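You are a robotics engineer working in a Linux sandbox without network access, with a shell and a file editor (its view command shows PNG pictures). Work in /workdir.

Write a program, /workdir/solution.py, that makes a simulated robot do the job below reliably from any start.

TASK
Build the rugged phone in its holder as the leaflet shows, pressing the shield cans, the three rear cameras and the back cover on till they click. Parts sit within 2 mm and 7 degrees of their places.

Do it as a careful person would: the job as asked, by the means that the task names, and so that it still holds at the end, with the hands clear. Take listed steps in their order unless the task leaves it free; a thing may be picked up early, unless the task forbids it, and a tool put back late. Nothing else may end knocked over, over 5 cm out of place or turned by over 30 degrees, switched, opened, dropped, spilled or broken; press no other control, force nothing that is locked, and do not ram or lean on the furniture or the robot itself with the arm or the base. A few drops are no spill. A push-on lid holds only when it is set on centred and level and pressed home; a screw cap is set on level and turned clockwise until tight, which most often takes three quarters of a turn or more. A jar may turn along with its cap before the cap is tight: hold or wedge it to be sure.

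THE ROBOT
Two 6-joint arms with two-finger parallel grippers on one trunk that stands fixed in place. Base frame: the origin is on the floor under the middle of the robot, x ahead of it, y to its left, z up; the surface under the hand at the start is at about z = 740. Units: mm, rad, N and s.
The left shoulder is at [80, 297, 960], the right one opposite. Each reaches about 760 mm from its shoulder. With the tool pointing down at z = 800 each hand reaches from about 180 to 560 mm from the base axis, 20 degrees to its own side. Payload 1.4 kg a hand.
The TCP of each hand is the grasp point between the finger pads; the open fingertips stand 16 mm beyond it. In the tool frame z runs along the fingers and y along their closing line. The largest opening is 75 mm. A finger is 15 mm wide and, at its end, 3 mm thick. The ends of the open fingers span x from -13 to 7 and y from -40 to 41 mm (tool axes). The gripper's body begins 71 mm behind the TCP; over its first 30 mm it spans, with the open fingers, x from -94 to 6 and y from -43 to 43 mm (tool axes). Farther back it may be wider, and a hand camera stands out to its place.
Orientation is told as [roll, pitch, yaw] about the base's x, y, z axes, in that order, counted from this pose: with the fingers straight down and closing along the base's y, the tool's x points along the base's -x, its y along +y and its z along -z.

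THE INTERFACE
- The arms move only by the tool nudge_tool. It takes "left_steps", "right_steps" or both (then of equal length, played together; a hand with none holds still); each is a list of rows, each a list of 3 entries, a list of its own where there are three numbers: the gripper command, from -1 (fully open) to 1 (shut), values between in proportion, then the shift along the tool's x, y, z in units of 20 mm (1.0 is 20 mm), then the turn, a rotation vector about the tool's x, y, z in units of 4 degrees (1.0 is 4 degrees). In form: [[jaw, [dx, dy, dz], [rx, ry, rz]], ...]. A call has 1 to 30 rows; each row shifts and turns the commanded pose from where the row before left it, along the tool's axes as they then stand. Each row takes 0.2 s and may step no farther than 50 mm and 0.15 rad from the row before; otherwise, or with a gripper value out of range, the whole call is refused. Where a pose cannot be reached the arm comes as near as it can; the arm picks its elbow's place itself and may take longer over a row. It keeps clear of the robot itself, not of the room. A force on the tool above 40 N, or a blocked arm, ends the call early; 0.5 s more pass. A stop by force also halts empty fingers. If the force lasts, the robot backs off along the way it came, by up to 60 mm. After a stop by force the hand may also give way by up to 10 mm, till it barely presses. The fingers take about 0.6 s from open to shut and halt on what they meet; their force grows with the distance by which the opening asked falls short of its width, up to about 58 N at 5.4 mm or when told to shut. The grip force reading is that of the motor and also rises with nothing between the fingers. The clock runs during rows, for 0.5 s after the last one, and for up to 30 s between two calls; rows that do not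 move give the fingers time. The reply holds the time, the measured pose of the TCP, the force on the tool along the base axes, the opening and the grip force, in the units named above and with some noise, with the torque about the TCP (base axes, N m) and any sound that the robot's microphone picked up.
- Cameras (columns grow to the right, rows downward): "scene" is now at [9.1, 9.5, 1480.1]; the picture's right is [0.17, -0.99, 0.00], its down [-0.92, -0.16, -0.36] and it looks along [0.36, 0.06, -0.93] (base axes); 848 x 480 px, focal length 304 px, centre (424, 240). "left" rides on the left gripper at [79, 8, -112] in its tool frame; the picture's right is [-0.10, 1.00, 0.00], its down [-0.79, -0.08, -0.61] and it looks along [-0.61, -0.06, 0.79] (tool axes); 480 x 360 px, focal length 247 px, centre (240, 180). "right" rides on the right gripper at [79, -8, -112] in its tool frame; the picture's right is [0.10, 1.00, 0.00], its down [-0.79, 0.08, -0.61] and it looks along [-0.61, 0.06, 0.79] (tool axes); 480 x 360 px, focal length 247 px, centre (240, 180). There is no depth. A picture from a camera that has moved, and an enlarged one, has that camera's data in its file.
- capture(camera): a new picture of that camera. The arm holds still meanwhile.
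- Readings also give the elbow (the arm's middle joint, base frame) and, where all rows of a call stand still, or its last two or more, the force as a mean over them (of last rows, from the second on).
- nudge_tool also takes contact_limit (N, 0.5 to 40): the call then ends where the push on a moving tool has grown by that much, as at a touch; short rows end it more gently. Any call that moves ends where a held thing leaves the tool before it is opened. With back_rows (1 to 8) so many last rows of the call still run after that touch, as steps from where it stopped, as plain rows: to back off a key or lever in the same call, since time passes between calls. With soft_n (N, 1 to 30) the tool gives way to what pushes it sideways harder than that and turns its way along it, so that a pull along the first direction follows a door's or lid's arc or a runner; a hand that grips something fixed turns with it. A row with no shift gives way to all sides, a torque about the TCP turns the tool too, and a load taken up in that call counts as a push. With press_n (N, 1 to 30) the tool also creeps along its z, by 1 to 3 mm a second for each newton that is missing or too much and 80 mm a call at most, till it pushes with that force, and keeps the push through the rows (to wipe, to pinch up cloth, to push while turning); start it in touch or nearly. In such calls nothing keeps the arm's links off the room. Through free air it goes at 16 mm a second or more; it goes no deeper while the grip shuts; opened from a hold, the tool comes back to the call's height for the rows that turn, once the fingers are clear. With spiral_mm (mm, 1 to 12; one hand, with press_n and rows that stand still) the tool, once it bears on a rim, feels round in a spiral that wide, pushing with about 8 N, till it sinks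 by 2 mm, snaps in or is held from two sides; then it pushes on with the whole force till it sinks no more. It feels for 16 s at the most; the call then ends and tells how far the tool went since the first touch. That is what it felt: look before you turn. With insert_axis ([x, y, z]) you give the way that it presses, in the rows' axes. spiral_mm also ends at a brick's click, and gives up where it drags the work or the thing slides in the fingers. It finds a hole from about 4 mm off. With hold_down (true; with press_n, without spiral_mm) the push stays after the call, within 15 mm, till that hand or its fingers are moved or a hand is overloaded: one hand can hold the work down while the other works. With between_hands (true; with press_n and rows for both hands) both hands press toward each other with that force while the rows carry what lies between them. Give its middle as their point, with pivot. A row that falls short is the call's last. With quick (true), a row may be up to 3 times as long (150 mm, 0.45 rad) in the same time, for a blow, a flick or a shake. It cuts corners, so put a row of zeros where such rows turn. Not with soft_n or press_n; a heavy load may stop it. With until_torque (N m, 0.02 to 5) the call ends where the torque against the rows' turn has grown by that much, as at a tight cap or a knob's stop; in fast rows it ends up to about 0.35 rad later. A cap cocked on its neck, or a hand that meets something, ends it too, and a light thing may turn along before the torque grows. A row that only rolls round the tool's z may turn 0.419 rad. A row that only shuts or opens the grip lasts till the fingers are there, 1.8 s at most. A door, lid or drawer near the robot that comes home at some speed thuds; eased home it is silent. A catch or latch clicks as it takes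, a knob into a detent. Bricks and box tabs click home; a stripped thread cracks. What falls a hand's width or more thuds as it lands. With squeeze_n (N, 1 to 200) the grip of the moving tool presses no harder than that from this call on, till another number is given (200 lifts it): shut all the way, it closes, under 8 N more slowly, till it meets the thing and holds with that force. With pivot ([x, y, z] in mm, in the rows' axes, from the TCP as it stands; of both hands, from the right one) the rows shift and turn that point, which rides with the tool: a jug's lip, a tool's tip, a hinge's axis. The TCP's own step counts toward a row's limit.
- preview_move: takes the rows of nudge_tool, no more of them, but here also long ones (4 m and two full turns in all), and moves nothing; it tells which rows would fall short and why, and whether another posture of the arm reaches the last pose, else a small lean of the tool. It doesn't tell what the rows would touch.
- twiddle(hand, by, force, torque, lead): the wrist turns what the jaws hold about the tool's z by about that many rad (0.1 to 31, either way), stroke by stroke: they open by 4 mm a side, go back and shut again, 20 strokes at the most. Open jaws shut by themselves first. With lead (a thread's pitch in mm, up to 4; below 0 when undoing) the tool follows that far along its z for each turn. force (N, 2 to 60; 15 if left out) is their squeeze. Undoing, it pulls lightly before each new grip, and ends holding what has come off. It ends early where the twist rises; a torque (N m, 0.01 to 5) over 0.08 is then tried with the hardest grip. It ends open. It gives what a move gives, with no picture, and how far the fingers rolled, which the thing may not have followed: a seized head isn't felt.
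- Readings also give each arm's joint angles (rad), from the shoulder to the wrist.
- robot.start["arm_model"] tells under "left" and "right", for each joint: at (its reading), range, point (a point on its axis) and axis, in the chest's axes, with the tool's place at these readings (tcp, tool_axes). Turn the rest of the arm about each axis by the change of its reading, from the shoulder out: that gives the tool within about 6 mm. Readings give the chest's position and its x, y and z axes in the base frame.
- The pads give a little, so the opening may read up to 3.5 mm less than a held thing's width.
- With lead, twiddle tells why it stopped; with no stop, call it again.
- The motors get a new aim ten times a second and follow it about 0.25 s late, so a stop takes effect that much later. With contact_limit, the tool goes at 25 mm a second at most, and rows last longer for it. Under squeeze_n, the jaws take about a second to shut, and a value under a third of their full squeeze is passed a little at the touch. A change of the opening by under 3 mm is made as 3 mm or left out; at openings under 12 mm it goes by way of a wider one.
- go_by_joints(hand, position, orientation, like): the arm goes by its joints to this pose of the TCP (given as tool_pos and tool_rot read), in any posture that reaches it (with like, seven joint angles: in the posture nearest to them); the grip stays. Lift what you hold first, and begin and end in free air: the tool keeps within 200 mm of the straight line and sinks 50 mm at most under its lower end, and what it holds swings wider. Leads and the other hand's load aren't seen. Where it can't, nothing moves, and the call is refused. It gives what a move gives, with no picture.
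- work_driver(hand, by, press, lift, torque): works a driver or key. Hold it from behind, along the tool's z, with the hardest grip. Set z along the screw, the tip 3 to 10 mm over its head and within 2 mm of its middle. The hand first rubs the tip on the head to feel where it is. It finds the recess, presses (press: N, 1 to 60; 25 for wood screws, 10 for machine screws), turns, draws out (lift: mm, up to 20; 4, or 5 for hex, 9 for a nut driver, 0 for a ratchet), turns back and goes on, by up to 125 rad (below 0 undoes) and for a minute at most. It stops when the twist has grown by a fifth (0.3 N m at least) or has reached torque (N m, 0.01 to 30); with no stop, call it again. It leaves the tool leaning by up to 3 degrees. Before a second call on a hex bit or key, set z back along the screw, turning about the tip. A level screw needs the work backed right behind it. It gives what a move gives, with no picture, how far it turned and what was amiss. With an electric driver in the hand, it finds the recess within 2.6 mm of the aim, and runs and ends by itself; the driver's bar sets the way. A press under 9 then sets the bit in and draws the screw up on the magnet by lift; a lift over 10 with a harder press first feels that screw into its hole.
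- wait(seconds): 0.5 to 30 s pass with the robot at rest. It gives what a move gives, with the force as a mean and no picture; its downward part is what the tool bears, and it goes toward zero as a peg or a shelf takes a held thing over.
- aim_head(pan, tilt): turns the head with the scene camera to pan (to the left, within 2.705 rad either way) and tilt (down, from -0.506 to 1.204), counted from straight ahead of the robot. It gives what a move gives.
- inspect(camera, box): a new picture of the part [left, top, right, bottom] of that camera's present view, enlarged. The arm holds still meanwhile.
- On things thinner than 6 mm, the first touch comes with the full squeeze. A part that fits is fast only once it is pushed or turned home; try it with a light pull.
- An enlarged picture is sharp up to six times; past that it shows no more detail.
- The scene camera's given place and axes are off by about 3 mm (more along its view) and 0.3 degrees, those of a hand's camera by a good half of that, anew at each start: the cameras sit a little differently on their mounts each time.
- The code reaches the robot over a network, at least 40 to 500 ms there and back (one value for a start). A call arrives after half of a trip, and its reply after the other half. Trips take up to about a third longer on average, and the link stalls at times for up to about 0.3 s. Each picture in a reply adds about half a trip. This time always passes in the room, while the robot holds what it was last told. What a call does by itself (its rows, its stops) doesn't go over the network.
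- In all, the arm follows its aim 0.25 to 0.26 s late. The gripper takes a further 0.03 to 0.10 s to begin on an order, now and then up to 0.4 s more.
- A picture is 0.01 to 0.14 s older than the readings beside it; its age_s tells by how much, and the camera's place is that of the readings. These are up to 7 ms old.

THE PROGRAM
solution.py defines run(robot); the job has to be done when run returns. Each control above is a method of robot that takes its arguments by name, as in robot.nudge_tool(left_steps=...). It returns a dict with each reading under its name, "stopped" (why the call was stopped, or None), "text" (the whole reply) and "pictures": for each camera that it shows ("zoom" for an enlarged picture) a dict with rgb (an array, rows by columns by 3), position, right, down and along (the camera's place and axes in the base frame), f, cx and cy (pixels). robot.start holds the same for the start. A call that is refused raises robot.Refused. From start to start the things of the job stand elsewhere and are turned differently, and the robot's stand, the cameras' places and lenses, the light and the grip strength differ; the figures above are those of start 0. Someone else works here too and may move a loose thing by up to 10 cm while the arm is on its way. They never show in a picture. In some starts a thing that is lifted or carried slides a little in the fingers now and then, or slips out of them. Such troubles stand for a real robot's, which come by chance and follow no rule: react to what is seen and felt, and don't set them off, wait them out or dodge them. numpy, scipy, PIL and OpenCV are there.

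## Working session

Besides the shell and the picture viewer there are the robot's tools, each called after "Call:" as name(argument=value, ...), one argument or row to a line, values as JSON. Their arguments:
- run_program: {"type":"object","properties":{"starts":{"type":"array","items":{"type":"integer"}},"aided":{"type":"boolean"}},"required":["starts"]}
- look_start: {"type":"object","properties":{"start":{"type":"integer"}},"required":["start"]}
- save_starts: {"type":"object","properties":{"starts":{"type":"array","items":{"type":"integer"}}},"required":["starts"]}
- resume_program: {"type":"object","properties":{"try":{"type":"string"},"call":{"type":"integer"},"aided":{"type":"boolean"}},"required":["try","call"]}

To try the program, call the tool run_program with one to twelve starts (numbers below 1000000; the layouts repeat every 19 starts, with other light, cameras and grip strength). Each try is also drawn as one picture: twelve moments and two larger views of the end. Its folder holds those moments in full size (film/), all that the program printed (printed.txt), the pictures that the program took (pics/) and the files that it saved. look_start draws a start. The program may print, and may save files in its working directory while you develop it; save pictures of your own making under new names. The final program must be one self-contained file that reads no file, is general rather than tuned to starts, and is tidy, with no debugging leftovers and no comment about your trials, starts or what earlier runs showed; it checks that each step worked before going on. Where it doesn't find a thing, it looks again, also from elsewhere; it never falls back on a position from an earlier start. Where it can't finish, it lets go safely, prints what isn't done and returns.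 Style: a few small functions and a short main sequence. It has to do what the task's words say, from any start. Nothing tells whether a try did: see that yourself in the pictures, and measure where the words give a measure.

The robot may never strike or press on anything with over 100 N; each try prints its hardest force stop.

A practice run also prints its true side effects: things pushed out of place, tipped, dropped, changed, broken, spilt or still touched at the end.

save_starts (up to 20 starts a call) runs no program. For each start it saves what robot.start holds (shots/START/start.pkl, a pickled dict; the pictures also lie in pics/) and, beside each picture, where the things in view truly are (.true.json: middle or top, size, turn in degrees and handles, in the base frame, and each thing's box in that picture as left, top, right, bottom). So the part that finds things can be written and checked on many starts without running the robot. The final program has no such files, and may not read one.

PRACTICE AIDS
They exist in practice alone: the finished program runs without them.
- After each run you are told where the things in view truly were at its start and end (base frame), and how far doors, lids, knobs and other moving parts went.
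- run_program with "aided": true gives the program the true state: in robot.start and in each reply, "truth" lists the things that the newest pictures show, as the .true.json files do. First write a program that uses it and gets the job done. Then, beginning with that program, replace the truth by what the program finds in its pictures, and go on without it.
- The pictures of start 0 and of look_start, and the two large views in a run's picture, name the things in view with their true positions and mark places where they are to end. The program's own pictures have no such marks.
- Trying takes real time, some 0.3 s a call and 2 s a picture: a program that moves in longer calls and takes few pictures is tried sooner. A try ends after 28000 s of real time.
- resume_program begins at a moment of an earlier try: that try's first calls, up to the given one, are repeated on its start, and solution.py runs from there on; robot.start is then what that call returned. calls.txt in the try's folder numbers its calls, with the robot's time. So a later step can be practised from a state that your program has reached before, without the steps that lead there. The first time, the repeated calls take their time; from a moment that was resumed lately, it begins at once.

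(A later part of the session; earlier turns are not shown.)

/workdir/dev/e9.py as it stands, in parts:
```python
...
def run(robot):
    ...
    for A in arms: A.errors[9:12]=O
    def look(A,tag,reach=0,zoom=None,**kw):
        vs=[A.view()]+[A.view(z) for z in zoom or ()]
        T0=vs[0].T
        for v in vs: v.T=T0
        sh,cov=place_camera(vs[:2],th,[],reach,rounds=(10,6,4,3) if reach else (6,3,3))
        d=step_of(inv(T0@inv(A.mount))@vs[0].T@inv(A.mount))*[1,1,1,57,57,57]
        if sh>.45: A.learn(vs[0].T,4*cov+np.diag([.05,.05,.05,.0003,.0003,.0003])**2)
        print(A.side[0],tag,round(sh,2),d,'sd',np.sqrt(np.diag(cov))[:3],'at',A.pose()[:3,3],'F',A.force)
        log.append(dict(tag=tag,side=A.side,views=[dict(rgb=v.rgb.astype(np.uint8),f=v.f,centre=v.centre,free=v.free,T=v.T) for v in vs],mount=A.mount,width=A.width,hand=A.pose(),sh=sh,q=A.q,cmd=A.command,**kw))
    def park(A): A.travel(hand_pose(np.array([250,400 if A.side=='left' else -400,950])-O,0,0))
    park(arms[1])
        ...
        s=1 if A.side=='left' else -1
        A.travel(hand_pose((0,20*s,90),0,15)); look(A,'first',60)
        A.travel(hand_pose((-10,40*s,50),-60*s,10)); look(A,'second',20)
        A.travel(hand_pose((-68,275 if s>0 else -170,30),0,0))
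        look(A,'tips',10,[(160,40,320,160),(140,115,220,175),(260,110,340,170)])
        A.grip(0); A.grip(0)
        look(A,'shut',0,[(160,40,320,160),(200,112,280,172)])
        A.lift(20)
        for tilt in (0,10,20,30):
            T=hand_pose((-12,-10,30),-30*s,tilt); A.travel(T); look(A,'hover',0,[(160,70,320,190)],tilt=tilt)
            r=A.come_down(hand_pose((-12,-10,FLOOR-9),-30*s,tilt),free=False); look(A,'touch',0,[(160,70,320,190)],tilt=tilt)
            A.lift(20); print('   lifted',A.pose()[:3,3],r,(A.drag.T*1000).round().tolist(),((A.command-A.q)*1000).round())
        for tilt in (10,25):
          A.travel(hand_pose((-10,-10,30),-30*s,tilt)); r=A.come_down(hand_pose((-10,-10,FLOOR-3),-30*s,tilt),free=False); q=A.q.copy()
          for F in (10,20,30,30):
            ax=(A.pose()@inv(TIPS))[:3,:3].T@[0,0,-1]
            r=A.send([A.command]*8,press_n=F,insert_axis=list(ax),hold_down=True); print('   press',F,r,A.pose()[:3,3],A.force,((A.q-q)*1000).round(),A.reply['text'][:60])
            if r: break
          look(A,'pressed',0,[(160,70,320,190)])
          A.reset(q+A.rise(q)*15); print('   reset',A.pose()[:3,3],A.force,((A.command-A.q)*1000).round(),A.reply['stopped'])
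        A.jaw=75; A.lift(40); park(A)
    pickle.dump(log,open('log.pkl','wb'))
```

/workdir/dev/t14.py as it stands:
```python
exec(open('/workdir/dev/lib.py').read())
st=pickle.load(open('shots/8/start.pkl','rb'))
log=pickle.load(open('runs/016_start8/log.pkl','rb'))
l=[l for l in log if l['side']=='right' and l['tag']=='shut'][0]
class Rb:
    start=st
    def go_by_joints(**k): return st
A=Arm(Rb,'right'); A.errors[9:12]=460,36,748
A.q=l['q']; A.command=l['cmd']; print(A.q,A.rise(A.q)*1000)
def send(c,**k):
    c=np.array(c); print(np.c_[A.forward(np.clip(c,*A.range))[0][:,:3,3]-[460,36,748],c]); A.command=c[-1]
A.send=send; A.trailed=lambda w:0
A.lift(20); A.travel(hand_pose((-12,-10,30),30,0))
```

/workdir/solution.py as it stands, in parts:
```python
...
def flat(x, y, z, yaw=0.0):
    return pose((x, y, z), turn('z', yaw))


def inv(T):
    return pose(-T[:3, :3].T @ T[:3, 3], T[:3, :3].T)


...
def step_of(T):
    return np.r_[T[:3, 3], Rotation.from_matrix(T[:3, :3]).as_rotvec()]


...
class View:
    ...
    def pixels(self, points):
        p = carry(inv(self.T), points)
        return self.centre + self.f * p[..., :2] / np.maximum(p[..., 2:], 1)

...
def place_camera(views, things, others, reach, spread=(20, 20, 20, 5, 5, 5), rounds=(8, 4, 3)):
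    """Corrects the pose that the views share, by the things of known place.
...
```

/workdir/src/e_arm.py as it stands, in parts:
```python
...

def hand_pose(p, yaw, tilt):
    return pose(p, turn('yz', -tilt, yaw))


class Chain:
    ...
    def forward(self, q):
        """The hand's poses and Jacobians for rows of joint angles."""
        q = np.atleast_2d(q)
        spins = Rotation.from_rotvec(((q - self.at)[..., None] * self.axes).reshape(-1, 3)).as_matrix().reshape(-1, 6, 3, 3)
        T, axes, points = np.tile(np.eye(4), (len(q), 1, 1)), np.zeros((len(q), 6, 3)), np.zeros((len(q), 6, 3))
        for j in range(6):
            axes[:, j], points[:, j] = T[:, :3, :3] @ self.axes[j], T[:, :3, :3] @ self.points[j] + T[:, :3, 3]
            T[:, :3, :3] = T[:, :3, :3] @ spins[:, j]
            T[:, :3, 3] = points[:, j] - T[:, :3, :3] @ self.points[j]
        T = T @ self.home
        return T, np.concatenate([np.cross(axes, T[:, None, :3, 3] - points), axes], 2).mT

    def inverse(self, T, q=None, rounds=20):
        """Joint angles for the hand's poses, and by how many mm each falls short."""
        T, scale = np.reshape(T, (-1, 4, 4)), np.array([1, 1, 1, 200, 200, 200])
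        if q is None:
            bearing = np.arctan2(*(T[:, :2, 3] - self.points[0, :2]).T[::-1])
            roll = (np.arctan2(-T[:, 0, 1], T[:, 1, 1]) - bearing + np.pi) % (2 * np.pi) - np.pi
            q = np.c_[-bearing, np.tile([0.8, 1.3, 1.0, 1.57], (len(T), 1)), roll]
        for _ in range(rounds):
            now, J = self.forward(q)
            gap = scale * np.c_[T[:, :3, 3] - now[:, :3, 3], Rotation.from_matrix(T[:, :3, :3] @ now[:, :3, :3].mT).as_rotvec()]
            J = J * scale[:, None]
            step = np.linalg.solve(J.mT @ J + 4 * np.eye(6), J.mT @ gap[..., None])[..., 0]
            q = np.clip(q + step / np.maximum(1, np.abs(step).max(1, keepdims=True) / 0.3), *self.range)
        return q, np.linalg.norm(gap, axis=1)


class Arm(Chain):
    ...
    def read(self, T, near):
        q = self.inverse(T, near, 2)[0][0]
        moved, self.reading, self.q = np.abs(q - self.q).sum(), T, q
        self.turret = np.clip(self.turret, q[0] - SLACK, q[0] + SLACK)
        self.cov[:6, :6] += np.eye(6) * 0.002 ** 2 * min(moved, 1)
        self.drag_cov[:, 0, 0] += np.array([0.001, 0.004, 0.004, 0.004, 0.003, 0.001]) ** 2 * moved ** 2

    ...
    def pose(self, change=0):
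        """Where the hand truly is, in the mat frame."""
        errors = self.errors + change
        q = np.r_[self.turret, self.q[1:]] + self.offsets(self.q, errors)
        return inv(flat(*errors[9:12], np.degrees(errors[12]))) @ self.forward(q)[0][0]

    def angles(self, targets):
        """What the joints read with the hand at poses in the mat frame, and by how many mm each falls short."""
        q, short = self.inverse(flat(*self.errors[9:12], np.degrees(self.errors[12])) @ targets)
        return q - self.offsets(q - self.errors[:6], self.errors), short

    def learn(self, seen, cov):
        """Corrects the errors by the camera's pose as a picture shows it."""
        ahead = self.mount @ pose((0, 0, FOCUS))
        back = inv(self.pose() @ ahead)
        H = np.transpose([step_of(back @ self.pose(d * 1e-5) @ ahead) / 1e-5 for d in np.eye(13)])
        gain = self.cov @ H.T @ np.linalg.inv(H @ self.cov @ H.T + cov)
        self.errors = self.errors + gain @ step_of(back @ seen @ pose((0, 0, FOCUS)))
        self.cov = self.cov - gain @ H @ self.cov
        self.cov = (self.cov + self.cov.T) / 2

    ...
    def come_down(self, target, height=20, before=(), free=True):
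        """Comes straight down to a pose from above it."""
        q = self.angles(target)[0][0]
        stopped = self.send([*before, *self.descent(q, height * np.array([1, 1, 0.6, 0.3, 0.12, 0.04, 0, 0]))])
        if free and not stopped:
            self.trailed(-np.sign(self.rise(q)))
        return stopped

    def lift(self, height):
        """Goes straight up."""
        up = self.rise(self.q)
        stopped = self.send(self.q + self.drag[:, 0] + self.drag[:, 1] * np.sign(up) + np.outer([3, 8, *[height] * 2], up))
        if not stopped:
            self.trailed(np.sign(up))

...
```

```bash
cd /workdir && python3 - <<'EOF'
s=open('src/e_arm.py').read()
s=s.replace("""            J = J * scale[:, None]
            step = np.linalg.solve(J.mT @ J + 4 * np.eye(6), J.mT @ gap[..., None])[..., 0]
""","""            J, step = J * scale[:, None], 0 * q
            for _ in range(2):
                J = J * ~((q <= self.range[0]) & (step < 0) | (q >= self.range[1]) & (step > 0))[:, None]
                step = np.linalg.solve(J.mT @ J + 4 * np.eye(6), J.mT @ gap[..., None])[..., 0]
""")
s=s.replace("""        for _ in range(rounds):
            now, J""","""        q = np.atleast_2d(q)
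        for _ in range(rounds):
            now, J""")
s=s.replace("""    def learn(self""","""    def reach(self, target):
        q, short = self.angles(target)
        if short[0] > 1:
            raise Failed('a pose is out of reach')
        return q[0]

    def learn(self""")
s=s.replace("self.angles(target)[0][0]","self.reach(target)")
s=s.replace("""def hand_pose(""","""class Failed(Exception):
    \"\"\"A step didn't work.\"\"\"


def hand_pose(""")
s=s.replace("""        q, short = self.inverse(flat(*self.errors[9:12], np.degrees(self.errors[12])) @ targets)
        return q - self.offsets(q - self.errors[:6], self.errors), short
""","""        targets = flat(*self.errors[9:12], np.degrees(self.errors[12])) @ targets
        q = self.inverse(targets, rounds=12)[0]
        offsets = self.offsets(q - self.errors[:6], self.errors)
        return self.inverse(targets, q - offsets, 6, offsets)
""")
s=s.replace("def inverse(self, T, q=None, rounds=20):","def inverse(self, T, q=None, rounds=20, offsets=0):")
s=s.replace("now, J = self.forward(q)\n            gap","now, J = self.forward(q + offsets)\n            gap")
s+='''
    def look(self, things, others=(), close=None):
        """Looks, finds the hand's true pose by the things of known place, and gives the views.

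        close: a point in the mat frame and the size in mm of what is to be seen enlarged round it.
        """
        views = [self.view()]
        guess, best = views[0].T, (0, None, None)
        for reach, roll in ((0, 0), (40, 0), (60, 4), (60, -4), (60, 8), (60, -8)):
            views[0].T = guess @ inv(self.mount) @ flat(0, 0, 0, roll) @ self.mount
            best = max(best, (*place_camera(views, things, others, reach), views[0].T), key=lambda b: b[0])
            if best[0] > 0.62:
                break
        share, cov, views[0].T = best
        if share < 0.45:
            raise Failed('the hand camera finds no bearings')
        if close is not None:
            point, size = close
            half = np.clip(size / 2 * views[0].f / np.linalg.norm(point - guess[:3, 3]), 40, 200) * np.array([1, 0.75])
            middle = np.clip(views[0].pixels(point), half, (480, 360) - half)
            views.append(self.view(np.r_[middle - half, middle + half]))
            views[1].T = views[0].T
            share, cov = place_camera(views, things, others, 0, rounds=(5, 3))
        self.learn(views[0].T, 4 * cov + np.diag([0.05] * 3 + [0.0003] * 3) ** 2)
        self.share = share
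        for view in views:
            view.T = self.pose() @ self.mount
        return views
'''
open('src/e_arm.py','w').write(s)
s=open('dev/e9.py').read()
i=s.index("    def look(A"); j=s.index("    def park")
s=s[:i]+'''    def look(A,tag,reach=0,zoom=None,**kw):
        T0=A.pose()
        vs=A.look(th,close=(T0[:3,3]-[0,0,5],90) if zoom else None); vs+=[A.view(z) for z in (zoom or ())[1:]]
        d=step_of(inv(T0)@A.pose())*[1,1,1,57,57,57]
        print(A.side[0],tag,round(A.share,2),d,'at',A.pose()[:3,3],'F',A.force)
        log.append(dict(tag=tag,side=A.side,views=[dict(rgb=v.rgb.astype(np.uint8),f=v.f,centre=v.centre,free=v.free,T=v.T) for v in vs],mount=A.mount,width=A.width,hand=A.pose(),sh=A.share,q=A.q,cmd=A.command,**kw))
'''+s[j:]
i=s.index("        for tilt in (10,25)"); j=s.index("        A.jaw=75")
s=s[:i]+s[j:]
s=s.replace("""        for tilt in (0,10,20,30):
""","""        for tilt in (30,20,10,0,-10):
            if A.angles(hand_pose((-12,-10,10),-30*s,tilt-3))[1][0]>.5: break
""")
s=s.replace("            A.lift(20); print('   lifted',A.pose()[:3,3],r,(A.drag.T*1000).round().tolist(),((A.command-A.q)*1000).round())","            A.lift(20)")
s=s.replace("        A.jaw=75;","        print((A.drag.T*1000).round().tolist()); A.jaw=75;")
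s=s.replace("    pickle.dump","    print('\\n'*400)\n    pickle.dump")
open('dev/e9.py','w').write(s)
EOF
cat src/[a-e]_*.py dev/e9.py > solution.py; python3 dev/t14.py 2>&1 | tail -2
```

```text
    raise Failed('a pose is out of reach')
Failed: a pose is out of reach
```

Call:
run_program(
  starts=[8,16,11,0,3,10],
  aided=true,
)

```text
start 8: the program ran to its end; ended at 167 s after 86 calls; force stops 0; side effects: none; picture: runs/017_start8/film.png
truly, at the start (base frame, mm): earpiece middle [503.0, 261.0, 759.0], turned 0.0 degrees; selfie camera middle [503.0, 311.0, 759.0], turned -90.0 degrees; headphone socket middle [503.0, 358.0, 759.0], turned -90.0 degrees; loudspeaker middle [503.0, -219.0, 759.0], turned -90.0 degrees; sim reader middle [438.0, -219.0, 759.0], turned 0.0 degrees; antenna strip middle [448.0, -279.0, 759.0], turned -90.0 degrees; antenna strip middle [403.0, -279.0, 759.0], turned -90.0 degrees; main board middle [463.0, 196.0, 758.0], turned -90.0 degrees; camera bracket middle [299.0, 296.0, 751.0], turned -106.0 degrees; charge port board middle [333.0, -219.0, 758.0], turned -90.0 degrees; port guard middle [333.0, -279.0, 759.0], turned -90.0 degrees; flat battery middle [473.0, -132.0, 760.0], turned -90.0 degrees; charging coil middle [338.0, -134.0, 758.0], turned -90.0 degrees; long shield can middle [433.0, 261.0, 758.0], turned -90.0 degrees; short shield can middle [433.0, 311.0, 758.0], turned 0.0 degrees; large camera middle [363.0, 261.0, 760.0], turned -90.0 degrees
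truly, at the end (base frame, mm): earpiece middle [503.0, 261.0, 759.0], turned 0.0 degrees; loudspeaker middle [503.0, -219.0, 759.0], turned -90.0 degrees; vibration motor middle [503.0, -279.0, 759.0], turned -90.0 degrees; sim reader middle [438.0, -219.0, 759.0], turned 0.0 degrees; antenna strip middle [448.0, -279.0, 759.0], turned -90.0 degrees; antenna strip middle [403.0, -279.0, 759.0], turned -90.0 degrees; main board middle [463.0, 196.0, 758.0], turned -90.0 degrees; camera bracket middle [299.0, 296.0, 751.0], turned -106.0 degrees; charge port board middle [333.0, -219.0, 758.0], turned -90.0 degrees; port guard middle [333.0, -279.0, 759.0], turned -90.0 degrees; flat battery middle [473.0, -132.0, 760.0], turned -90.0 degrees; charging coil middle [338.0, -134.0, 758.0], turned -90.0 degrees; long shield can middle [433.0, 261.0, 758.0], turned -90.0 degrees; large camera middle [363.0, 261.0, 760.0], turned -90.0 degrees; medium camera middle [363.0, 311.0, 760.0], turned -90.0 degrees; small camera middle [363.0, 358.0, 760.0], turned -90.0 degrees
04  0.14  0.13] at [-8.35 40.16 47.5 ] F [-0.6 -0.1  0.5]
l tips 0.81 [-2.63 -2.52 -0.7  -0.11 -0.09  0.08] at [-71.96 272.07  30.41] F [0.1 0.2 1.5]
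l shut 0.78 [-0.62  0.3  -0.33  0.06  0.05  0.07] at [-72.81 272.24  28.77] F [ 0.2 -0.2  0.6]
l hover 0.84 [ 2.76 -1.14 -1.54  0.1   0.03 -0.25] at [ -8.53 -10.77  29.28] F [-0.3 -0.4  0.3]
l touch 0.78 [ 1.49  2.24  0.02  0.17 -0.02  0.11] at [ -6.83 -10.32  15.27] F [-2.   1.2  4.7]
l hover 0.81 [-1.07  0.64 -1.8  -0.01  0.29 -0.01] at [-11.15  -9.96  28.97] F [ 0.  -0.2  1.2]
l touch 0.82 [ 1.21  1.03  0.19  0.03 -0.07  0.04] at [-10.69  -8.56  14.05] F [-0.2  0.4  5.6]
l hover 0.82 [-0.35  0.68 -1.29 -0.12  0.19 -0.01] at [-11.75  -9.96  30.37] F [-0.1 -0.9  1.4]
l touch 0.82 [ 0.65  0.94  0.1   0.05  0.04 -0.  ] at [-10.09  -9.02  13.15] F [ 1.1 -1.5  4.3]
l hover 0.86 [-0.31  0.71 -1.12 -0.09  0.11  0.04] at [-14.38  -7.76  26.11] F [-6.8  5.   0.7]
l touch 0.83 [-0.29  0.68 -0.16  0.03  0.03  0.01] at [ -8.96 -10.52  12.46] F [ 2.8 -2.3  3.5]
[[-0.0, 0.0, -8.0, 1.0, -0.0, -1.0], [5.0, 15.0, 5.0, 5.0, 10.0, 6.0]]
r first 0.83 [ 0.4   5.69 -1.88  1.62 -1.44 -2.59] at [  2.73 -15.42  92.54] F [ 0.4 -0.3  1.3]
r second 0.78 [ 1.27  0.07 -1.04  0.09  0.07 -0.22] at [-10.98 -37.68  46.98] F [-2.7 -1.2  0.6]
r tips 0.87 [ 2.24 -3.67  1.6   0.08 -0.33 -0.17] at [ -65.75 -173.36   31.64] F [0.3 0.2 1.5]
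r shut 0.86 [-0.09 -0.06 -0.16  0.1  -0.08 -0.03] at [ -66.25 -173.7    29.69] F [0.9 1.3 0.7]
r hover 0.77 [0.55 3.19 0.36 0.31 0.02 0.48] at [-12.01  -9.95  30.53] F [-0.8 -0.1  0.9]
r touch 0.74 [ 0.44 -1.98  0.03  0.01 -0.09 -0.13] at [-8.02 -9.37 16.87] F [-3.2 -1.3  5.3]
r hover 0.77 [-0.56 -0.39 -1.1  -0.03  0.1  -0.06] at [-10.84  -8.49  31.22] F [0.1 0.9 0.3]
r touch 0.75 [ 0.26 -0.55  0.05  0.04 -0.08 -0.04] at [-11.68 -11.85  15.11] F [0.6 1.6 6. ]
r hover 0.73 [-0.57  0.39 -0.64 -0.06  0.04 -0.07] at [-12.38 -10.44  29.57] F [-1.4 -0.4  1. ]
r touch 0.7 [ 0.27 -0.54 -0.09  0.11  0.05 -0.01] at [-11.28 -10.77  13.65] F [-0.7  0.2  3.9]
[[-2.0, 2.0, -7.0, 0.0, -2.0, -4.0], [5.0, 12.0, 15.0, 12.0, 9.0, 5.0]]

start 16: the program ran to its end; ended at 115 s after 79 calls; force stops 0; side effects: none; picture: runs/017_start16/film.png
truly, at the start (base frame, mm): earpiece middle [503.0, 261.0, 759.0], turned 0.0 degrees; selfie camera middle [503.0, 311.0, 759.0], turned -90.0 degrees; headphone socket middle [503.0, 358.0, 759.0], turned -90.0 degrees; loudspeaker middle [503.0, -219.0, 759.0], turned -90.0 degrees; vibration motor middle [503.0, -279.0, 759.0], turned -90.0 degrees; sim reader middle [438.0, -219.0, 759.0], turned 0.0 degrees; antenna strip middle [448.0, -279.0, 759.0], turned -90.0 degrees; antenna strip middle [403.0, -279.0, 759.0], turned -90.0 degrees; main board middle [463.0, 196.0, 758.0], turned -90.0 degrees; camera bracket middle [284.0, 375.0, 751.0], turned 47.0 degrees; charge port board middle [333.0, -219.0, 758.0], turned -90.0 degrees; port guard middle [333.0, -279.0, 759.0], turned -90.0 degrees; flat battery middle [473.0, -132.0, 760.0], turned -90.0 degrees; charging coil middle [338.0, -134.0, 758.0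], turned -90.0 degrees; long shield can middle [433.0, 261.0, 758.0], turned -90.0 degrees; short shield can middle [433.0, 311.0, 758.0], turned 0.0 degrees
truly, at the end (base frame, mm): earpiece middle [503.0, 261.0, 759.0], turned 0.0 degrees; headphone socket middle [503.0, 358.0, 759.0], turned -90.0 degrees; loudspeaker middle [503.0, -219.0, 759.0], turned -90.0 degrees; vibration motor middle [503.0, -279.0, 759.0], turned -90.0 degrees; sim reader middle [438.0, -219.0, 759.0], turned 0.0 degrees; antenna strip middle [448.0, -279.0, 759.0], turned -90.0 degrees; main board middle [463.0, 196.0, 758.0], turned -90.0 degrees; camera bracket middle [284.0, 375.0, 751.0], turned 47.0 degrees; charge port board middle [333.0, -219.0, 758.0], turned -90.0 degrees; port guard middle [333.0, -279.0, 759.0], turned -90.0 degrees; flat battery middle [473.0, -132.0, 760.0], turned -90.0 degrees; charging coil middle [338.0, -134.0, 758.0], turned -90.0 degrees; long shield can middle [433.0, 261.0, 758.0], turned -90.0 degrees; large camera middle [363.0, 261.0, 760.0], turned -90.0 degrees; medium camera middle [363.0, 311.0, 760.0], turned -90.0 degrees; rugged back cover middle [341.0, 11.0, 760.0], turned -86.0 degrees
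l first 0.81 [-2.3  -7.67  3.87  0.29 -2.12  0.78] at [-3.21 14.22 93.47] F [-1.1 -0.5  1.4]
l second 0.74 [-3.66  2.83  0.5   0.08  0.18  0.25] at [-8.81 44.61 50.43] F [-0.7  0.   1.2]
l tips 0.76 [-3.9  -3.33  2.38 -0.46 -0.08  0.05] at [-72.35 272.17  30.29] F [-0.1  0.   0.9]
l shut 0.76 [-0.11  0.08  0.37  0.    0.04  0.03] at [-72.87 272.28  29.66] F [-0.4 -0.4  0.4]
l hover 0.77 [-1.84 -2.29  0.98  0.14  0.1  -0.42] at [-13.78  -8.32  29.92] F [1.1 0.4 0.9]
l touch 0.74 [-0.48  2.11  0.42  0.22 -0.01  0.17] at [-8.88 -9.91 19.53] F [-0.9  0.3  7.3]
l hover 0.77 [-1.43  0.37 -0.34  0.05  0.08  0.09] at [-13.22  -9.52  30.21] F [-0.4 -0.3  1.2]
l touch 0.78 [-0.96  0.58  0.54  0.15 -0.02  0.03] at [-10.93  -5.27  18.94] F [0.4 0.5 8.7]
l hover 0.78 [-1.73 -0.07 -0.41 -0.01  0.08  0.13] at [-12.9   -9.86  30.51] F [ 0.5 -1.3  1.5]
l touch 0.79 [-0.6   0.96  0.35  0.09 -0.    0.07] at [-11.02  -6.24  18.57] F [-0.8 -0.2  7.1]
[[-0.0, 0.0, -7.0, 5.0, -2.0, -1.0], [5.0, 13.0, 9.0, 8.0, 8.0, 6.0]]
r first 0.81 [-1.    4.38 -0.82  0.02 -1.44 -0.22] at [ -0.38 -16.59  89.99] F [-0.7  0.1  1.1]
r second 0.76 [-1.1  -1.51  0.45  0.06 -0.09 -0.24] at [-10.2  -42.76  47.24] F [-2.4 -1.3  0.8]
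r tips 0.8 [ 1.01  0.27  1.62  0.41 -0.29 -0.16] at [ -64.58 -168.09   34.67] F [-1.1  0.4  0.9]
r shut 0.82 [ 0.04  0.04 -0.12  0.07 -0.02  0.03] at [ -65.69 -168.78   32.6 ] F [-0.5  0.7  0.7]
r hover 0.76 [-1.3   1.8   0.76  0.08  0.01  0.75] at [-12.42 -12.16  29.52] F [ 0.2 -0.2  1.3]
r touch 0.73 [ 0.69 -1.08  0.06  0.02 -0.3  -0.01] at [-6.33 -9.51 18.3 ] F [-1.2  0.4  4.6]
r hover 0.77 [-0.62 -0.79 -0.41 -0.04 -0.03 -0.19] at [-12.19 -11.13  29.6 ] F [-1.6 -0.2  0.7]
r touch 0.74 [ 0.34 -0.96  0.22 -0.1  -0.13 -0.11] at [ -9.04 -13.65  17.17] F [0.9 1.4 8.1]
r hover 0.74 [-0.43  1.02 -0.98 -0.02 -0.04 -0.06] at [-13.25  -8.86  28.24] F [0.4 0.  0.3]
r touch 0.73 [ 0.57 -0.42  0.52  0.05 -0.16 -0.04] at [-10.22 -10.5   16.18] F [0.6 0.9 4.7]
[[-2.0, -0.0, -8.0, 4.0, 0.0, -1.0], [5.0, 13.0, 11.0, 10.0, 9.0, 5.0]]

start 11: the program ran to its end; ended at 127 s after 86 calls; force stops 0; side effects: none; picture: runs/017_start11/film.png
truly, at the start (base frame, mm): earpiece middle [503.0, 211.0, 759.0], turned 0.0 degrees; selfie camera middle [503.0, 261.0, 759.0], turned -90.0 degrees; headphone socket middle [503.0, 308.0, 759.0], turned -90.0 degrees; loudspeaker middle [503.0, -269.0, 759.0], turned -90.0 degrees; vibration motor middle [503.0, -329.0, 759.0], turned -90.0 degrees; sim reader middle [438.0, -269.0, 759.0], turned 0.0 degrees; antenna strip middle [448.0, -329.0, 759.0], turned -90.0 degrees; antenna strip middle [403.0, -329.0, 759.0], turned -90.0 degrees; main board middle [463.0, 146.0, 758.0], turned -90.0 degrees; camera bracket middle [290.0, 271.0, 751.0], turned -139.0 degrees; charge port board middle [333.0, -269.0, 758.0], turned -90.0 degrees; port guard middle [333.0, -329.0, 759.0], turned -90.0 degrees; flat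 battery middle [473.0, -182.0, 760.0], turned -90.0 degrees; charging coil middle [338.0, -184.0, 758.0], turned -90.0 degrees; long shield can middle [433.0, 211.0, 758.0], turned -90.0 degrees; short shield can middle [433.0, 261.0, 758.0], turned 0.0 degrees
truly, at the end (base frame, mm): earpiece middle [503.0, 211.0, 759.0], turned 0.0 degrees; loudspeaker middle [503.0, -269.0, 759.0], turned -90.0 degrees; vibration motor middle [503.0, -329.0, 759.0], turned -90.0 degrees; sim reader middle [438.0, -269.0, 759.0], turned 0.0 degrees; antenna strip middle [448.0, -329.0, 759.0], turned -90.0 degrees; antenna strip middle [403.0, -329.0, 759.0], turned -90.0 degrees; main board middle [463.0, 146.0, 758.0], turned -90.0 degrees; camera bracket middle [290.0, 271.0, 751.0], turned -139.0 degrees; charge port board middle [333.0, -269.0, 758.0], turned -90.0 degrees; port guard middle [333.0, -329.0, 759.0], turned -90.0 degrees; flat battery middle [473.0, -182.0, 760.0], turned -90.0 degrees; charging coil middle [338.0, -184.0, 758.0], turned -90.0 degrees; long shield can middle [433.0, 211.0, 758.0], turned -90.0 degrees; large camera middle [363.0, 211.0, 760.0], turned -90.0 degrees; medium camera middle [363.0, 261.0, 760.0], turned -90.0 degrees; small camera middle [363.0, 308.0, 760.0], turned -90.0 degrees
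 0.18  0.25] at [-6.65 44.54 49.15] F [-0.1  0.4  1.1]
l tips 0.83 [-3.11 -1.6   2.17 -0.14 -0.23  0.01] at [-71.71 273.95  31.6 ] F [-2.  -0.2  1.4]
l shut 0.8 [ 0.03  0.22  0.27  0.06  0.08 -0.01] at [-71.24 274.42  30.8 ] F [-0.2 -0.9  0.6]
l hover 0.82 [-2.34 -1.39  0.84  0.03 -0.01 -0.31] at [-12.6   -8.12  31.21] F [ 0.2 -0.1  0.3]
l touch 0.79 [-0.31  2.21 -0.07  0.17 -0.11  0.1 ] at [-9.13 -6.89 18.32] F [-1.4  1.1  7.5]
l hover 0.8 [-1.08  1.21 -0.81  0.03  0.01  0.06] at [-12.29  -7.84  30.89] F [-0.4 -0.3  0.7]
l touch 0.82 [-0.46  2.2   0.23  0.21 -0.04  0.02] at [-11.54  -2.94  17.92] F [-0.7  1.2  8. ]
l hover 0.83 [-1.25 -0.12 -0.95  0.01  0.04 -0.06] at [-11.63 -10.33  31.16] F [ 0.2 -0.5  0.6]
l touch 0.81 [ 0.03  1.42  0.14  0.13 -0.1  -0.1 ] at [-11.81  -3.71  17.72] F [ 1.6 -0.9  7. ]
[[-2.0, 4.0, -12.0, 5.0, -1.0, -1.0], [4.0, 14.0, 11.0, 10.0, 7.0, 4.0]]
r first 0.85 [ 0.32 -3.76 -0.25 -2.86  0.31  0.1 ] at [  1.56 -26.01  91.68] F [-1.   0.   0.1]
r second 0.75 [-2.3  -3.58  0.62  0.19  0.09 -0.34] at [ -8.14 -43.29  47.53] F [1.4 0.9 0.6]
r tips 0.86 [-1.13  2.55  0.35  0.38 -0.25  0.04] at [ -68.42 -167.28   31.1 ] F [0.2 0.  1.2]
r shut 0.83 [ 0.1  -0.03 -0.32 -0.   -0.    0.02] at [ -69.32 -167.46   29.46] F [0.3 1.3 1. ]
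r hover 0.77 [-0.22  1.42  0.14  0.06 -0.14  0.36] at [-12.37 -12.05  29.63] F [ 0.  -0.2  1.8]
r touch 0.75 [ 0.68 -2.08  0.65 -0.12 -0.19 -0.12] at [ -8.6  -11.87  18.66] F [-1.9 -1.1  6.7]
r hover 0.77 [-0.79 -0.01 -0.5   0.03  0.02 -0.05] at [-12.28 -10.13  30.16] F [0.  0.1 0.5]
r touch 0.76 [ 0.27 -0.58  0.59  0.01 -0.09 -0.02] at [-10.68 -11.58  18.02] F [-1.1 -0.7  7. ]
r hover 0.77 [-0.84  0.64 -0.75  0.08  0.09  0.01] at [-11.65  -9.81  29.7 ] F [ 1.3 -0.3  1.3]
r touch 0.78 [ 0.62 -0.79  0.65 -0.06 -0.03 -0.04] at [-11.27 -14.59  17.43] F [-2.7 -0.9  5.3]
r hover 0.82 [-0.4   0.63 -1.21  0.06  0.   -0.02] at [-13.2  -10.33  27.95] F [-2.8 -2.7  0.7]
r touch 0.8 [-0.26 -0.33  0.22  0.05  0.   -0.09] at [-10.62 -12.43  16.84] F [1.5 1.2 5.4]
[[0.0, -0.0, -7.0, 4.0, -1.0, 2.0], [5.0, 13.0, 9.0, 7.0, 9.0, 6.0]]

start 0: the program ran to its end; ended at 173 s after 95 calls; force stops 0; side effects: none; picture: runs/017_start0/film.png
truly, at the start (base frame, mm): earpiece middle [453.0, 311.0, 759.0], turned 0.0 degrees; selfie camera middle [453.0, 361.0, 759.0], turned -90.0 degrees; headphone socket middle [453.0, 408.0, 759.0], turned -90.0 degrees; vibration motor middle [453.0, -229.0, 759.0], turned -90.0 degrees; sim reader middle [388.0, -169.0, 759.0], turned 0.0 degrees; antenna strip middle [398.0, -229.0, 759.0], turned -90.0 degrees; antenna strip middle [353.0, -229.0, 759.0], turned -90.0 degrees; main board middle [413.0, 246.0, 758.0], turned -90.0 degrees; camera bracket middle [216.0, 283.0, 751.0], turned -20.0 degrees; charge port board middle [283.0, -169.0, 758.0], turned -90.0 degrees; port guard middle [283.0, -229.0, 759.0], turned -90.0 degrees; flat battery middle [423.0, -82.0, 760.0], turned -90.0 degrees; charging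 coil middle [288.0, -84.0, 758.0], turned -90.0 degrees; long shield can middle [383.0, 311.0, 758.0], turned -90.0 degrees; short shield can middle [383.0, 361.0, 758.0], turned 0.0 degrees; large camera middle [313.0, 311.0, 760.0], turned -90.0 degrees
truly, at the end (base frame, mm): earpiece middle [453.0, 311.0, 759.0], turned 0.0 degrees; loudspeaker middle [453.0, -169.0, 759.0], turned -90.0 degrees; vibration motor middle [453.0, -229.0, 759.0], turned -90.0 degrees; sim reader middle [388.0, -169.0, 759.0], turned 0.0 degrees; antenna strip middle [398.0, -229.0, 759.0], turned -90.0 degrees; antenna strip middle [353.0, -229.0, 759.0], turned -90.0 degrees; main board middle [413.0, 246.0, 758.0], turned -90.0 degrees; camera bracket middle [216.0, 283.0, 751.0], turned -20.0 degrees; charge port board middle [283.0, -169.0, 758.0], turned -90.0 degrees; port guard middle [283.0, -229.0, 759.0], turned -90.0 degrees; flat battery middle [423.0, -82.0, 760.0], turned -90.0 degrees; charging coil middle [288.0, -84.0, 758.0], turned -90.0 degrees; long shield can middle [383.0, 311.0, 758.0], turned -90.0 degrees; large camera middle [313.0, 311.0, 760.0], turned -90.0 degrees; medium camera middle [313.0, 361.0, 760.0], turned -90.0 degrees; rugged back cover middle [215.0, 130.0, 760.0], turned -96.0 degrees
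05 -0.01  0.1   0.02] at [-68.2  274.99  30.02] F [ 0.6 -0.6  0.8]
l hover 0.82 [-1.31 -0.19  3.06  0.07  0.09 -0.33] at [-14.36  -6.99  30.84] F [-1.2 -0.5  1.7]
l touch 0.83 [ 0.24 -0.69  1.65  0.14  0.1  -0.11] at [-9.64 -7.72 18.41] F [-3.4  1.9  7.8]
l hover 0.86 [-1.2  -0.14  0.1   0.2   0.26  0.09] at [-13.65  -9.13  29.42] F [-0.4 -0.3  0.7]
l touch 0.86 [0.46 0.57 0.83 0.17 0.05 0.13] at [-10.11  -9.31  17.11] F [-1.2  0.3  9.7]
l hover 0.86 [-1.01 -0.12 -0.35  0.18  0.24  0.17] at [-13.51  -9.64  29.67] F [-1.2  0.4  1.3]
l touch 0.85 [ 0.45  0.65  0.65  0.17 -0.02  0.24] at [-10.09  -9.05  15.93] F [ 1.  -0.9  8.4]
l hover 0.88 [-0.52 -0.2  -0.95  0.05  0.24  0.2 ] at [-11.13  -9.74  30.79] F [ 0.5 -1.2  0.9]
l touch 0.87 [0.11 0.64 0.06 0.06 0.11 0.17] at [-10.41  -8.05  14.88] F [1.8 0.3 7.2]
l hover 0.84 [ 1.24 -0.51 -1.42 -0.03 -0.12  0.12] at [-11.2  -12.02  28.35] F [-1.8 -0.1  0.2]
l touch 0.85 [-0.24  0.05  0.21  0.07  0.18  0.13] at [-9.76 -9.09 15.83] F [ 2.5 -1.3  3.4]
[[-0.0, -5.0, -0.0, -1.0, -2.0, -1.0], [5.0, 10.0, 11.0, 10.0, 7.0, 6.0]]
r first 0.81 [-1.44 13.7   2.29  1.74 -2.97 -2.27] at [-1.38 -6.65 92.14] F [-0.3  1.2  0.9]
r second 0.77 [ 0.29  0.18 -0.88 -0.22  0.2  -0.14] at [-10.76 -39.96  47.51] F [-0.4  0.2  0.5]
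r tips 0.85 [ 0.17 -3.55  2.1   0.16 -0.3  -0.19] at [ -68.45 -174.72   31.4 ] F [0.8 1.7 0.4]
r shut 0.85 [ 0.36  0.14 -0.29  0.1   0.08 -0.02] at [ -69.13 -175.26   30.04] F [ 0.6 -0.6  0.7]
r hover 0.76 [ 1.3   3.51  0.85 -0.07  0.01  0.4 ] at [-10.54  -7.7   31.64] F [ 0.4 -0.5  2.1]
r touch 0.73 [ 0.88 -1.81  0.33 -0.21 -0.04 -0.14] at [-7.23 -8.35 17.17] F [0.  0.  6.8]
r hover 0.75 [-0.29 -0.41 -1.06 -0.07  0.13 -0.14] at [-11.18 -10.76  31.58] F [0.5 0.4 0.2]
r touch 0.75 [-0.03 -0.46  0.23 -0.15  0.   -0.01] at [-10.17 -13.05  15.44] F [ 0.3 -0.1  6.1]
r hover 0.73 [-0.94 -0.18 -0.56 -0.11  0.16 -0.08] at [-13.01  -9.99  29.26] F [ 0.6 -0.3  0.3]
r touch 0.74 [ 0.38 -0.45  0.02 -0.06  0.09  0.01] at [-10.65 -11.39  14.11] F [0.2 0.3 3.7]
[[-1.0, -4.0, -3.0, -1.0, -3.0, -2.0], [4.0, 14.0, 9.0, 8.0, 9.0, 6.0]]

start 3: the program ran to its end; ended at 175 s after 93 calls; force stops 0; side effects: none; picture: runs/017_start3/film.png
truly, at the start (base frame, mm): earpiece middle [453.0, 211.0, 759.0], turned 0.0 degrees; selfie camera middle [453.0, 261.0, 759.0], turned -90.0 degrees; headphone socket middle [453.0, 308.0, 759.0], turned -90.0 degrees; loudspeaker middle [453.0, -269.0, 759.0], turned -90.0 degrees; vibration motor middle [453.0, -329.0, 759.0], turned -90.0 degrees; sim reader middle [388.0, -269.0, 759.0], turned 0.0 degrees; antenna strip middle [398.0, -329.0, 759.0], turned -90.0 degrees; antenna strip middle [353.0, -329.0, 759.0], turned -90.0 degrees; main board middle [413.0, 146.0, 758.0], turned -90.0 degrees; camera bracket middle [239.0, 233.0, 751.0], turned 78.0 degrees; charge port board middle [283.0, -269.0, 758.0], turned -90.0 degrees; port guard middle [283.0, -329.0, 759.0], turned -90.0 degrees; flat battery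 middle [423.0, -182.0, 760.0], turned -90.0 degrees; charging coil middle [288.0, -184.0, 758.0], turned -90.0 degrees; long shield can middle [383.0, 211.0, 758.0], turned -90.0 degrees; short shield can middle [383.0, 261.0, 758.0], turned 0.0 degrees
truly, at the end (base frame, mm): earpiece middle [453.0, 211.0, 759.0], turned 0.0 degrees; selfie camera middle [453.0, 261.0, 759.0], turned -90.0 degrees; headphone socket middle [453.0, 308.0, 759.0], turned -90.0 degrees; loudspeaker middle [453.0, -269.0, 759.0], turned -90.0 degrees; vibration motor middle [453.0, -329.0, 759.0], turned -90.0 degrees; sim reader middle [388.0, -269.0, 759.0], turned 0.0 degrees; antenna strip middle [398.0, -329.0, 759.0], turned -90.0 degrees; antenna strip middle [353.0, -329.0, 759.0], turned -90.0 degrees; main board middle [413.0, 146.0, 758.0], turned -90.0 degrees; camera bracket middle [239.0, 233.0, 751.0], turned 78.0 degrees; charge port board middle [283.0, -269.0, 758.0], turned -90.0 degrees; port guard middle [283.0, -329.0, 759.0], turned -90.0 degrees; flat battery middle [423.0, -182.0, 760.0], turned -90.0 degrees; charging coil middle [288.0, -184.0, 758.0], turned -90.0 degrees; long shield can middle [383.0, 211.0, 758.0], turned -90.0 degrees; short shield can middle [383.0, 261.0, 758.0], turned 0.0 degrees
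1   0.09] at [-68.19 270.89  28.84] F [-0.2  0.   1.4]
l hover 0.82 [ 0.51 -1.56 -0.92  0.25 -0.24 -0.65] at [-10.95  -9.79  29.29] F [ 0.9 -1.6  1.4]
l touch 0.78 [ 0.58  2.75 -0.09  0.22 -0.14  0.18] at [-8.6  -8.99 17.57] F [-2.1  0.9  5.8]
l hover 0.63 [-1.84  0.25 -1.14 -0.18  0.27  0.09] at [-11.57  -8.82  28.43] F [-0.7 -0.4  0.5]
l touch 0.82 [-0.39  0.64 -0.22 -0.17  0.07  0.13] at [-11.11  -5.96  17.06] F [0.  0.9 9. ]
l hover 0.82 [-1.2   0.02 -1.48 -0.05  0.15  0.16] at [-13.17  -8.86  28.88] F [-0.5 -0.4  0.8]
l touch 0.82 [-0.12  1.64 -0.1   0.02  0.01  0.18] at [-11.09  -4.67  16.39] F [ 0.9 -0.2  6.7]
l hover 0.85 [-1.    0.16 -1.15 -0.05  0.17  0.04] at [-11.97 -10.55  29.88] F [ 0.6 -0.6  1.2]
l touch 0.83 [ 0.33  1.13  0.44 -0.02 -0.05  0.09] at [-10.43  -7.09  16.2 ] F [ 0.7 -0.3  6. ]
[[0.0, 0.0, -3.0, 3.0, 0.0, -1.0], [5.0, 14.0, 9.0, 7.0, 9.0, 5.0]]
r first 0.71 [-0.49  0.36 -0.5  -1.53 -0.47  2.04] at [  1.3  -21.18  90.32] F [0.  0.7 0.6]
r second 0.81 [-3.21 -1.72 -0.53 -0.26  0.16 -0.31] at [-11.29 -44.2   47.59] F [-0.1  0.4  1.1]
r tips 0.87 [ 0.91  3.75  0.97  0.73 -0.56 -0.11] at [ -66.46 -164.82   31.77] F [-0.6 -0.3  0.9]
r shut 0.88 [ 0.45 -0.11 -0.12  0.05 -0.09 -0.01] at [ -66.39 -165.19   30.54] F [-0.5  0.   0.8]
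r hover 0.79 [ 0.39  1.3  -0.71 -0.15 -0.15  0.83] at [-12.26 -11.44  28.86] F [-0.8  0.3  1.5]
r touch 0.76 [ 0.74 -2.1   0.12 -0.13 -0.22 -0.16] at [-8.02 -9.04 17.92] F [-3.2 -1.2  7.6]
r hover 0.79 [-1.14  0.08 -0.74 -0.01  0.1  -0.07] at [-11.82  -9.78  29.54] F [-1.1  0.6  1.6]
r touch 0.77 [-0.04 -0.02  0.37 -0.01 -0.1   0.07] at [ -9.69 -12.81  16.88] F [-0.4 -1.1  9.4]
r hover 0.77 [-1.08  0.25 -0.81  0.03  0.06 -0.17] at [-12.51 -10.79  28.53] F [0.5 0.2 1. ]
r touch 0.77 [ 0.35 -0.04  0.17  0.05 -0.08  0.1 ] at [-10.18 -12.18  16.12] F [0.2 0.2 7.3]
r hover 0.82 [-0.56  0.3  -0.88  0.09  0.05 -0.16] at [-12.58  -9.19  30.27] F [-0.3  1.1  1.6]
r touch 0.8 [ 0.17 -0.42  0.28  0.08 -0.05 -0.06] at [-10.62  -9.3   15.41] F [-0.1  0.1  5.2]
[[-1.0, 1.0, -4.0, 0.0, -0.0, -1.0], [5.0, 13.0, 8.0, 7.0, 9.0, 5.0]]

start 10: the program ran to its end; ended at 161 s after 95 calls; force stops 0; side effects: none; picture: runs/017_start10/film.png
truly, at the start (base frame, mm): earpiece middle [453.0, 311.0, 759.0], turned 0.0 degrees; selfie camera middle [453.0, 361.0, 759.0], turned -90.0 degrees; headphone socket middle [453.0, 408.0, 759.0], turned -90.0 degrees; vibration motor middle [453.0, -229.0, 759.0], turned -90.0 degrees; sim reader middle [388.0, -169.0, 759.0], turned 0.0 degrees; antenna strip middle [398.0, -229.0, 759.0], turned -90.0 degrees; antenna strip middle [353.0, -229.0, 759.0], turned -90.0 degrees; main board middle [413.0, 246.0, 758.0], turned -90.0 degrees; camera bracket middle [209.0, 226.0, 751.0], turned -126.0 degrees; charge port board middle [283.0, -169.0, 758.0], turned -90.0 degrees; port guard middle [283.0, -229.0, 759.0], turned -90.0 degrees; flat battery middle [423.0, -82.0, 760.0], turned -90.0 degrees; charging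 coil middle [288.0, -84.0, 758.0], turned -90.0 degrees; long shield can middle [383.0, 311.0, 758.0], turned -90.0 degrees; short shield can middle [383.0, 361.0, 758.0], turned 0.0 degrees; large camera middle [313.0, 311.0, 760.0], turned -90.0 degrees
truly, at the end (base frame, mm): earpiece middle [453.0, 311.0, 759.0], turned 0.0 degrees; loudspeaker middle [453.0, -169.0, 759.0], turned -90.0 degrees; vibration motor middle [453.0, -229.0, 759.0], turned -90.0 degrees; sim reader middle [388.0, -169.0, 759.0], turned 0.0 degrees; antenna strip middle [398.0, -229.0, 759.0], turned -90.0 degrees; antenna strip middle [353.0, -229.0, 759.0], turned -90.0 degrees; main board middle [413.0, 246.0, 758.0], turned -90.0 degrees; camera bracket middle [209.0, 226.0, 751.0], turned -126.0 degrees; charge port board middle [283.0, -169.0, 758.0], turned -90.0 degrees; port guard middle [283.0, -229.0, 759.0], turned -90.0 degrees; flat battery middle [423.0, -82.0, 760.0], turned -90.0 degrees; charging coil middle [288.0, -84.0, 758.0], turned -90.0 degrees; long shield can middle [383.0, 311.0, 758.0], turned -90.0 degrees; large camera middle [313.0, 311.0, 760.0], turned -90.0 degrees; medium camera middle [313.0, 361.0, 760.0], turned -90.0 degrees; rugged back cover middle [268.0, 86.0, 760.0], turned -90.0 degrees
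.02  0.06] at [-66.26 274.65  29.37] F [0.3 0.  0.8]
l hover 0.84 [-1.84 -0.62  0.89  0.17 -0.   -0.33] at [-12.8   -6.93  29.42] F [-0.6 -1.2  0.9]
l touch 0.8 [-0.87  1.6   0.4   0.15 -0.1   0.15] at [-11.16  -7.13  17.36] F [-4.5  1.5 10.6]
l hover 0.82 [-2.32  0.52 -0.54  0.12  0.09  0.13] at [-13.91  -8.2   29.18] F [ 0.  -0.4  0.7]
l touch 0.81 [-1.01  0.51  0.23  0.07 -0.1   0.02] at [-11.55  -6.51  16.32] F [-0.4  0.3  9.6]
l hover 0.81 [-2.14 -0.15 -0.58  0.12  0.12  0.06] at [-14.68  -8.33  27.57] F [-2.5  1.9  0.4]
l touch 0.77 [-0.7   0.66 -0.09 -0.02 -0.05  0.07] at [-13.86  -5.26  15.25] F [-0.2 -0.4  7.2]
l hover 0.84 [-1.85 -0.51 -0.65  0.    0.01  0.03] at [-12.55 -10.02  30.07] F [ 0.1 -0.7  1.4]
l touch 0.83 [-1.06  0.75  0.24  0.1  -0.1   0.13] at [-10.72  -7.73  14.74] F [0.7 0.1 5.2]
l hover 0.8 [-0.7  -0.09 -1.23 -0.07 -0.07  0.02] at [-11.41 -11.19  31.23] F [-0.5 -0.2  0.9]
l touch 0.78 [-1.43  0.36  0.07  0.12 -0.04  0.1 ] at [-10.38  -6.77  16.09] F [ 3.5 -2.2  6.3]
[[0.0, -4.0, 4.0, -2.0, 1.0, 1.0], [5.0, 12.0, 8.0, 7.0, 9.0, 5.0]]
r first 0.83 [-3.22  1.43  0.97 -0.47 -1.04 -0.35] at [ -1.5  -21.27  90.54] F [-1.9 -1.7  1. ]
r second 0.76 [ 0.44 -5.19  0.24 -0.1  -0.01 -0.27] at [ -5.82 -43.74  46.58] F [-1.9 -1.3  0. ]
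r tips 0.8 [-2.45 -0.52  2.11  0.22 -0.14 -0.06] at [ -67.3  -170.02   35.08] F [ 0.5 -1.   1.5]
r shut 0.83 [-0.02 -0.01 -0.08  0.03  0.02 -0.09] at [ -69.62 -170.66   32.17] F [0.4 0.4 0.5]
r hover 0.74 [-2.96  3.13  1.03  0.43  0.14  0.4 ] at [-14.47  -9.05  29.6 ] F [-0.6  0.1  0.8]
r touch 0.72 [ 0.93 -2.39  0.17 -0.23 -0.04 -0.17] at [ -9.08 -10.21  18.68] F [-1.6 -1.6  5.4]
r hover 0.75 [-0.78 -0.45 -0.06 -0.14  0.1  -0.14] at [-13.02 -10.99  29.14] F [-1.3 -1.   0.6]
r touch 0.73 [ 0.36 -0.75  0.36 -0.17  0.03 -0.08] at [-11.43 -14.15  18.07] F [0.2 1.4 6.8]
r hover 0.73 [-0.16  0.04  0.17 -0.08  0.03 -0.19] at [-13.34 -12.16  27.79] F [-2.9 -3.3  0. ]
r touch 0.69 [ 0.83 -0.38  0.18 -0.06  0.02 -0.12] at [ -8.86 -10.26  17.41] F [1.4 2.6 5.6]
[[1.0, -3.0, -7.0, 2.0, 2.0, 1.0], [4.0, 14.0, 6.0, 4.0, 9.0, 5.0]]
```

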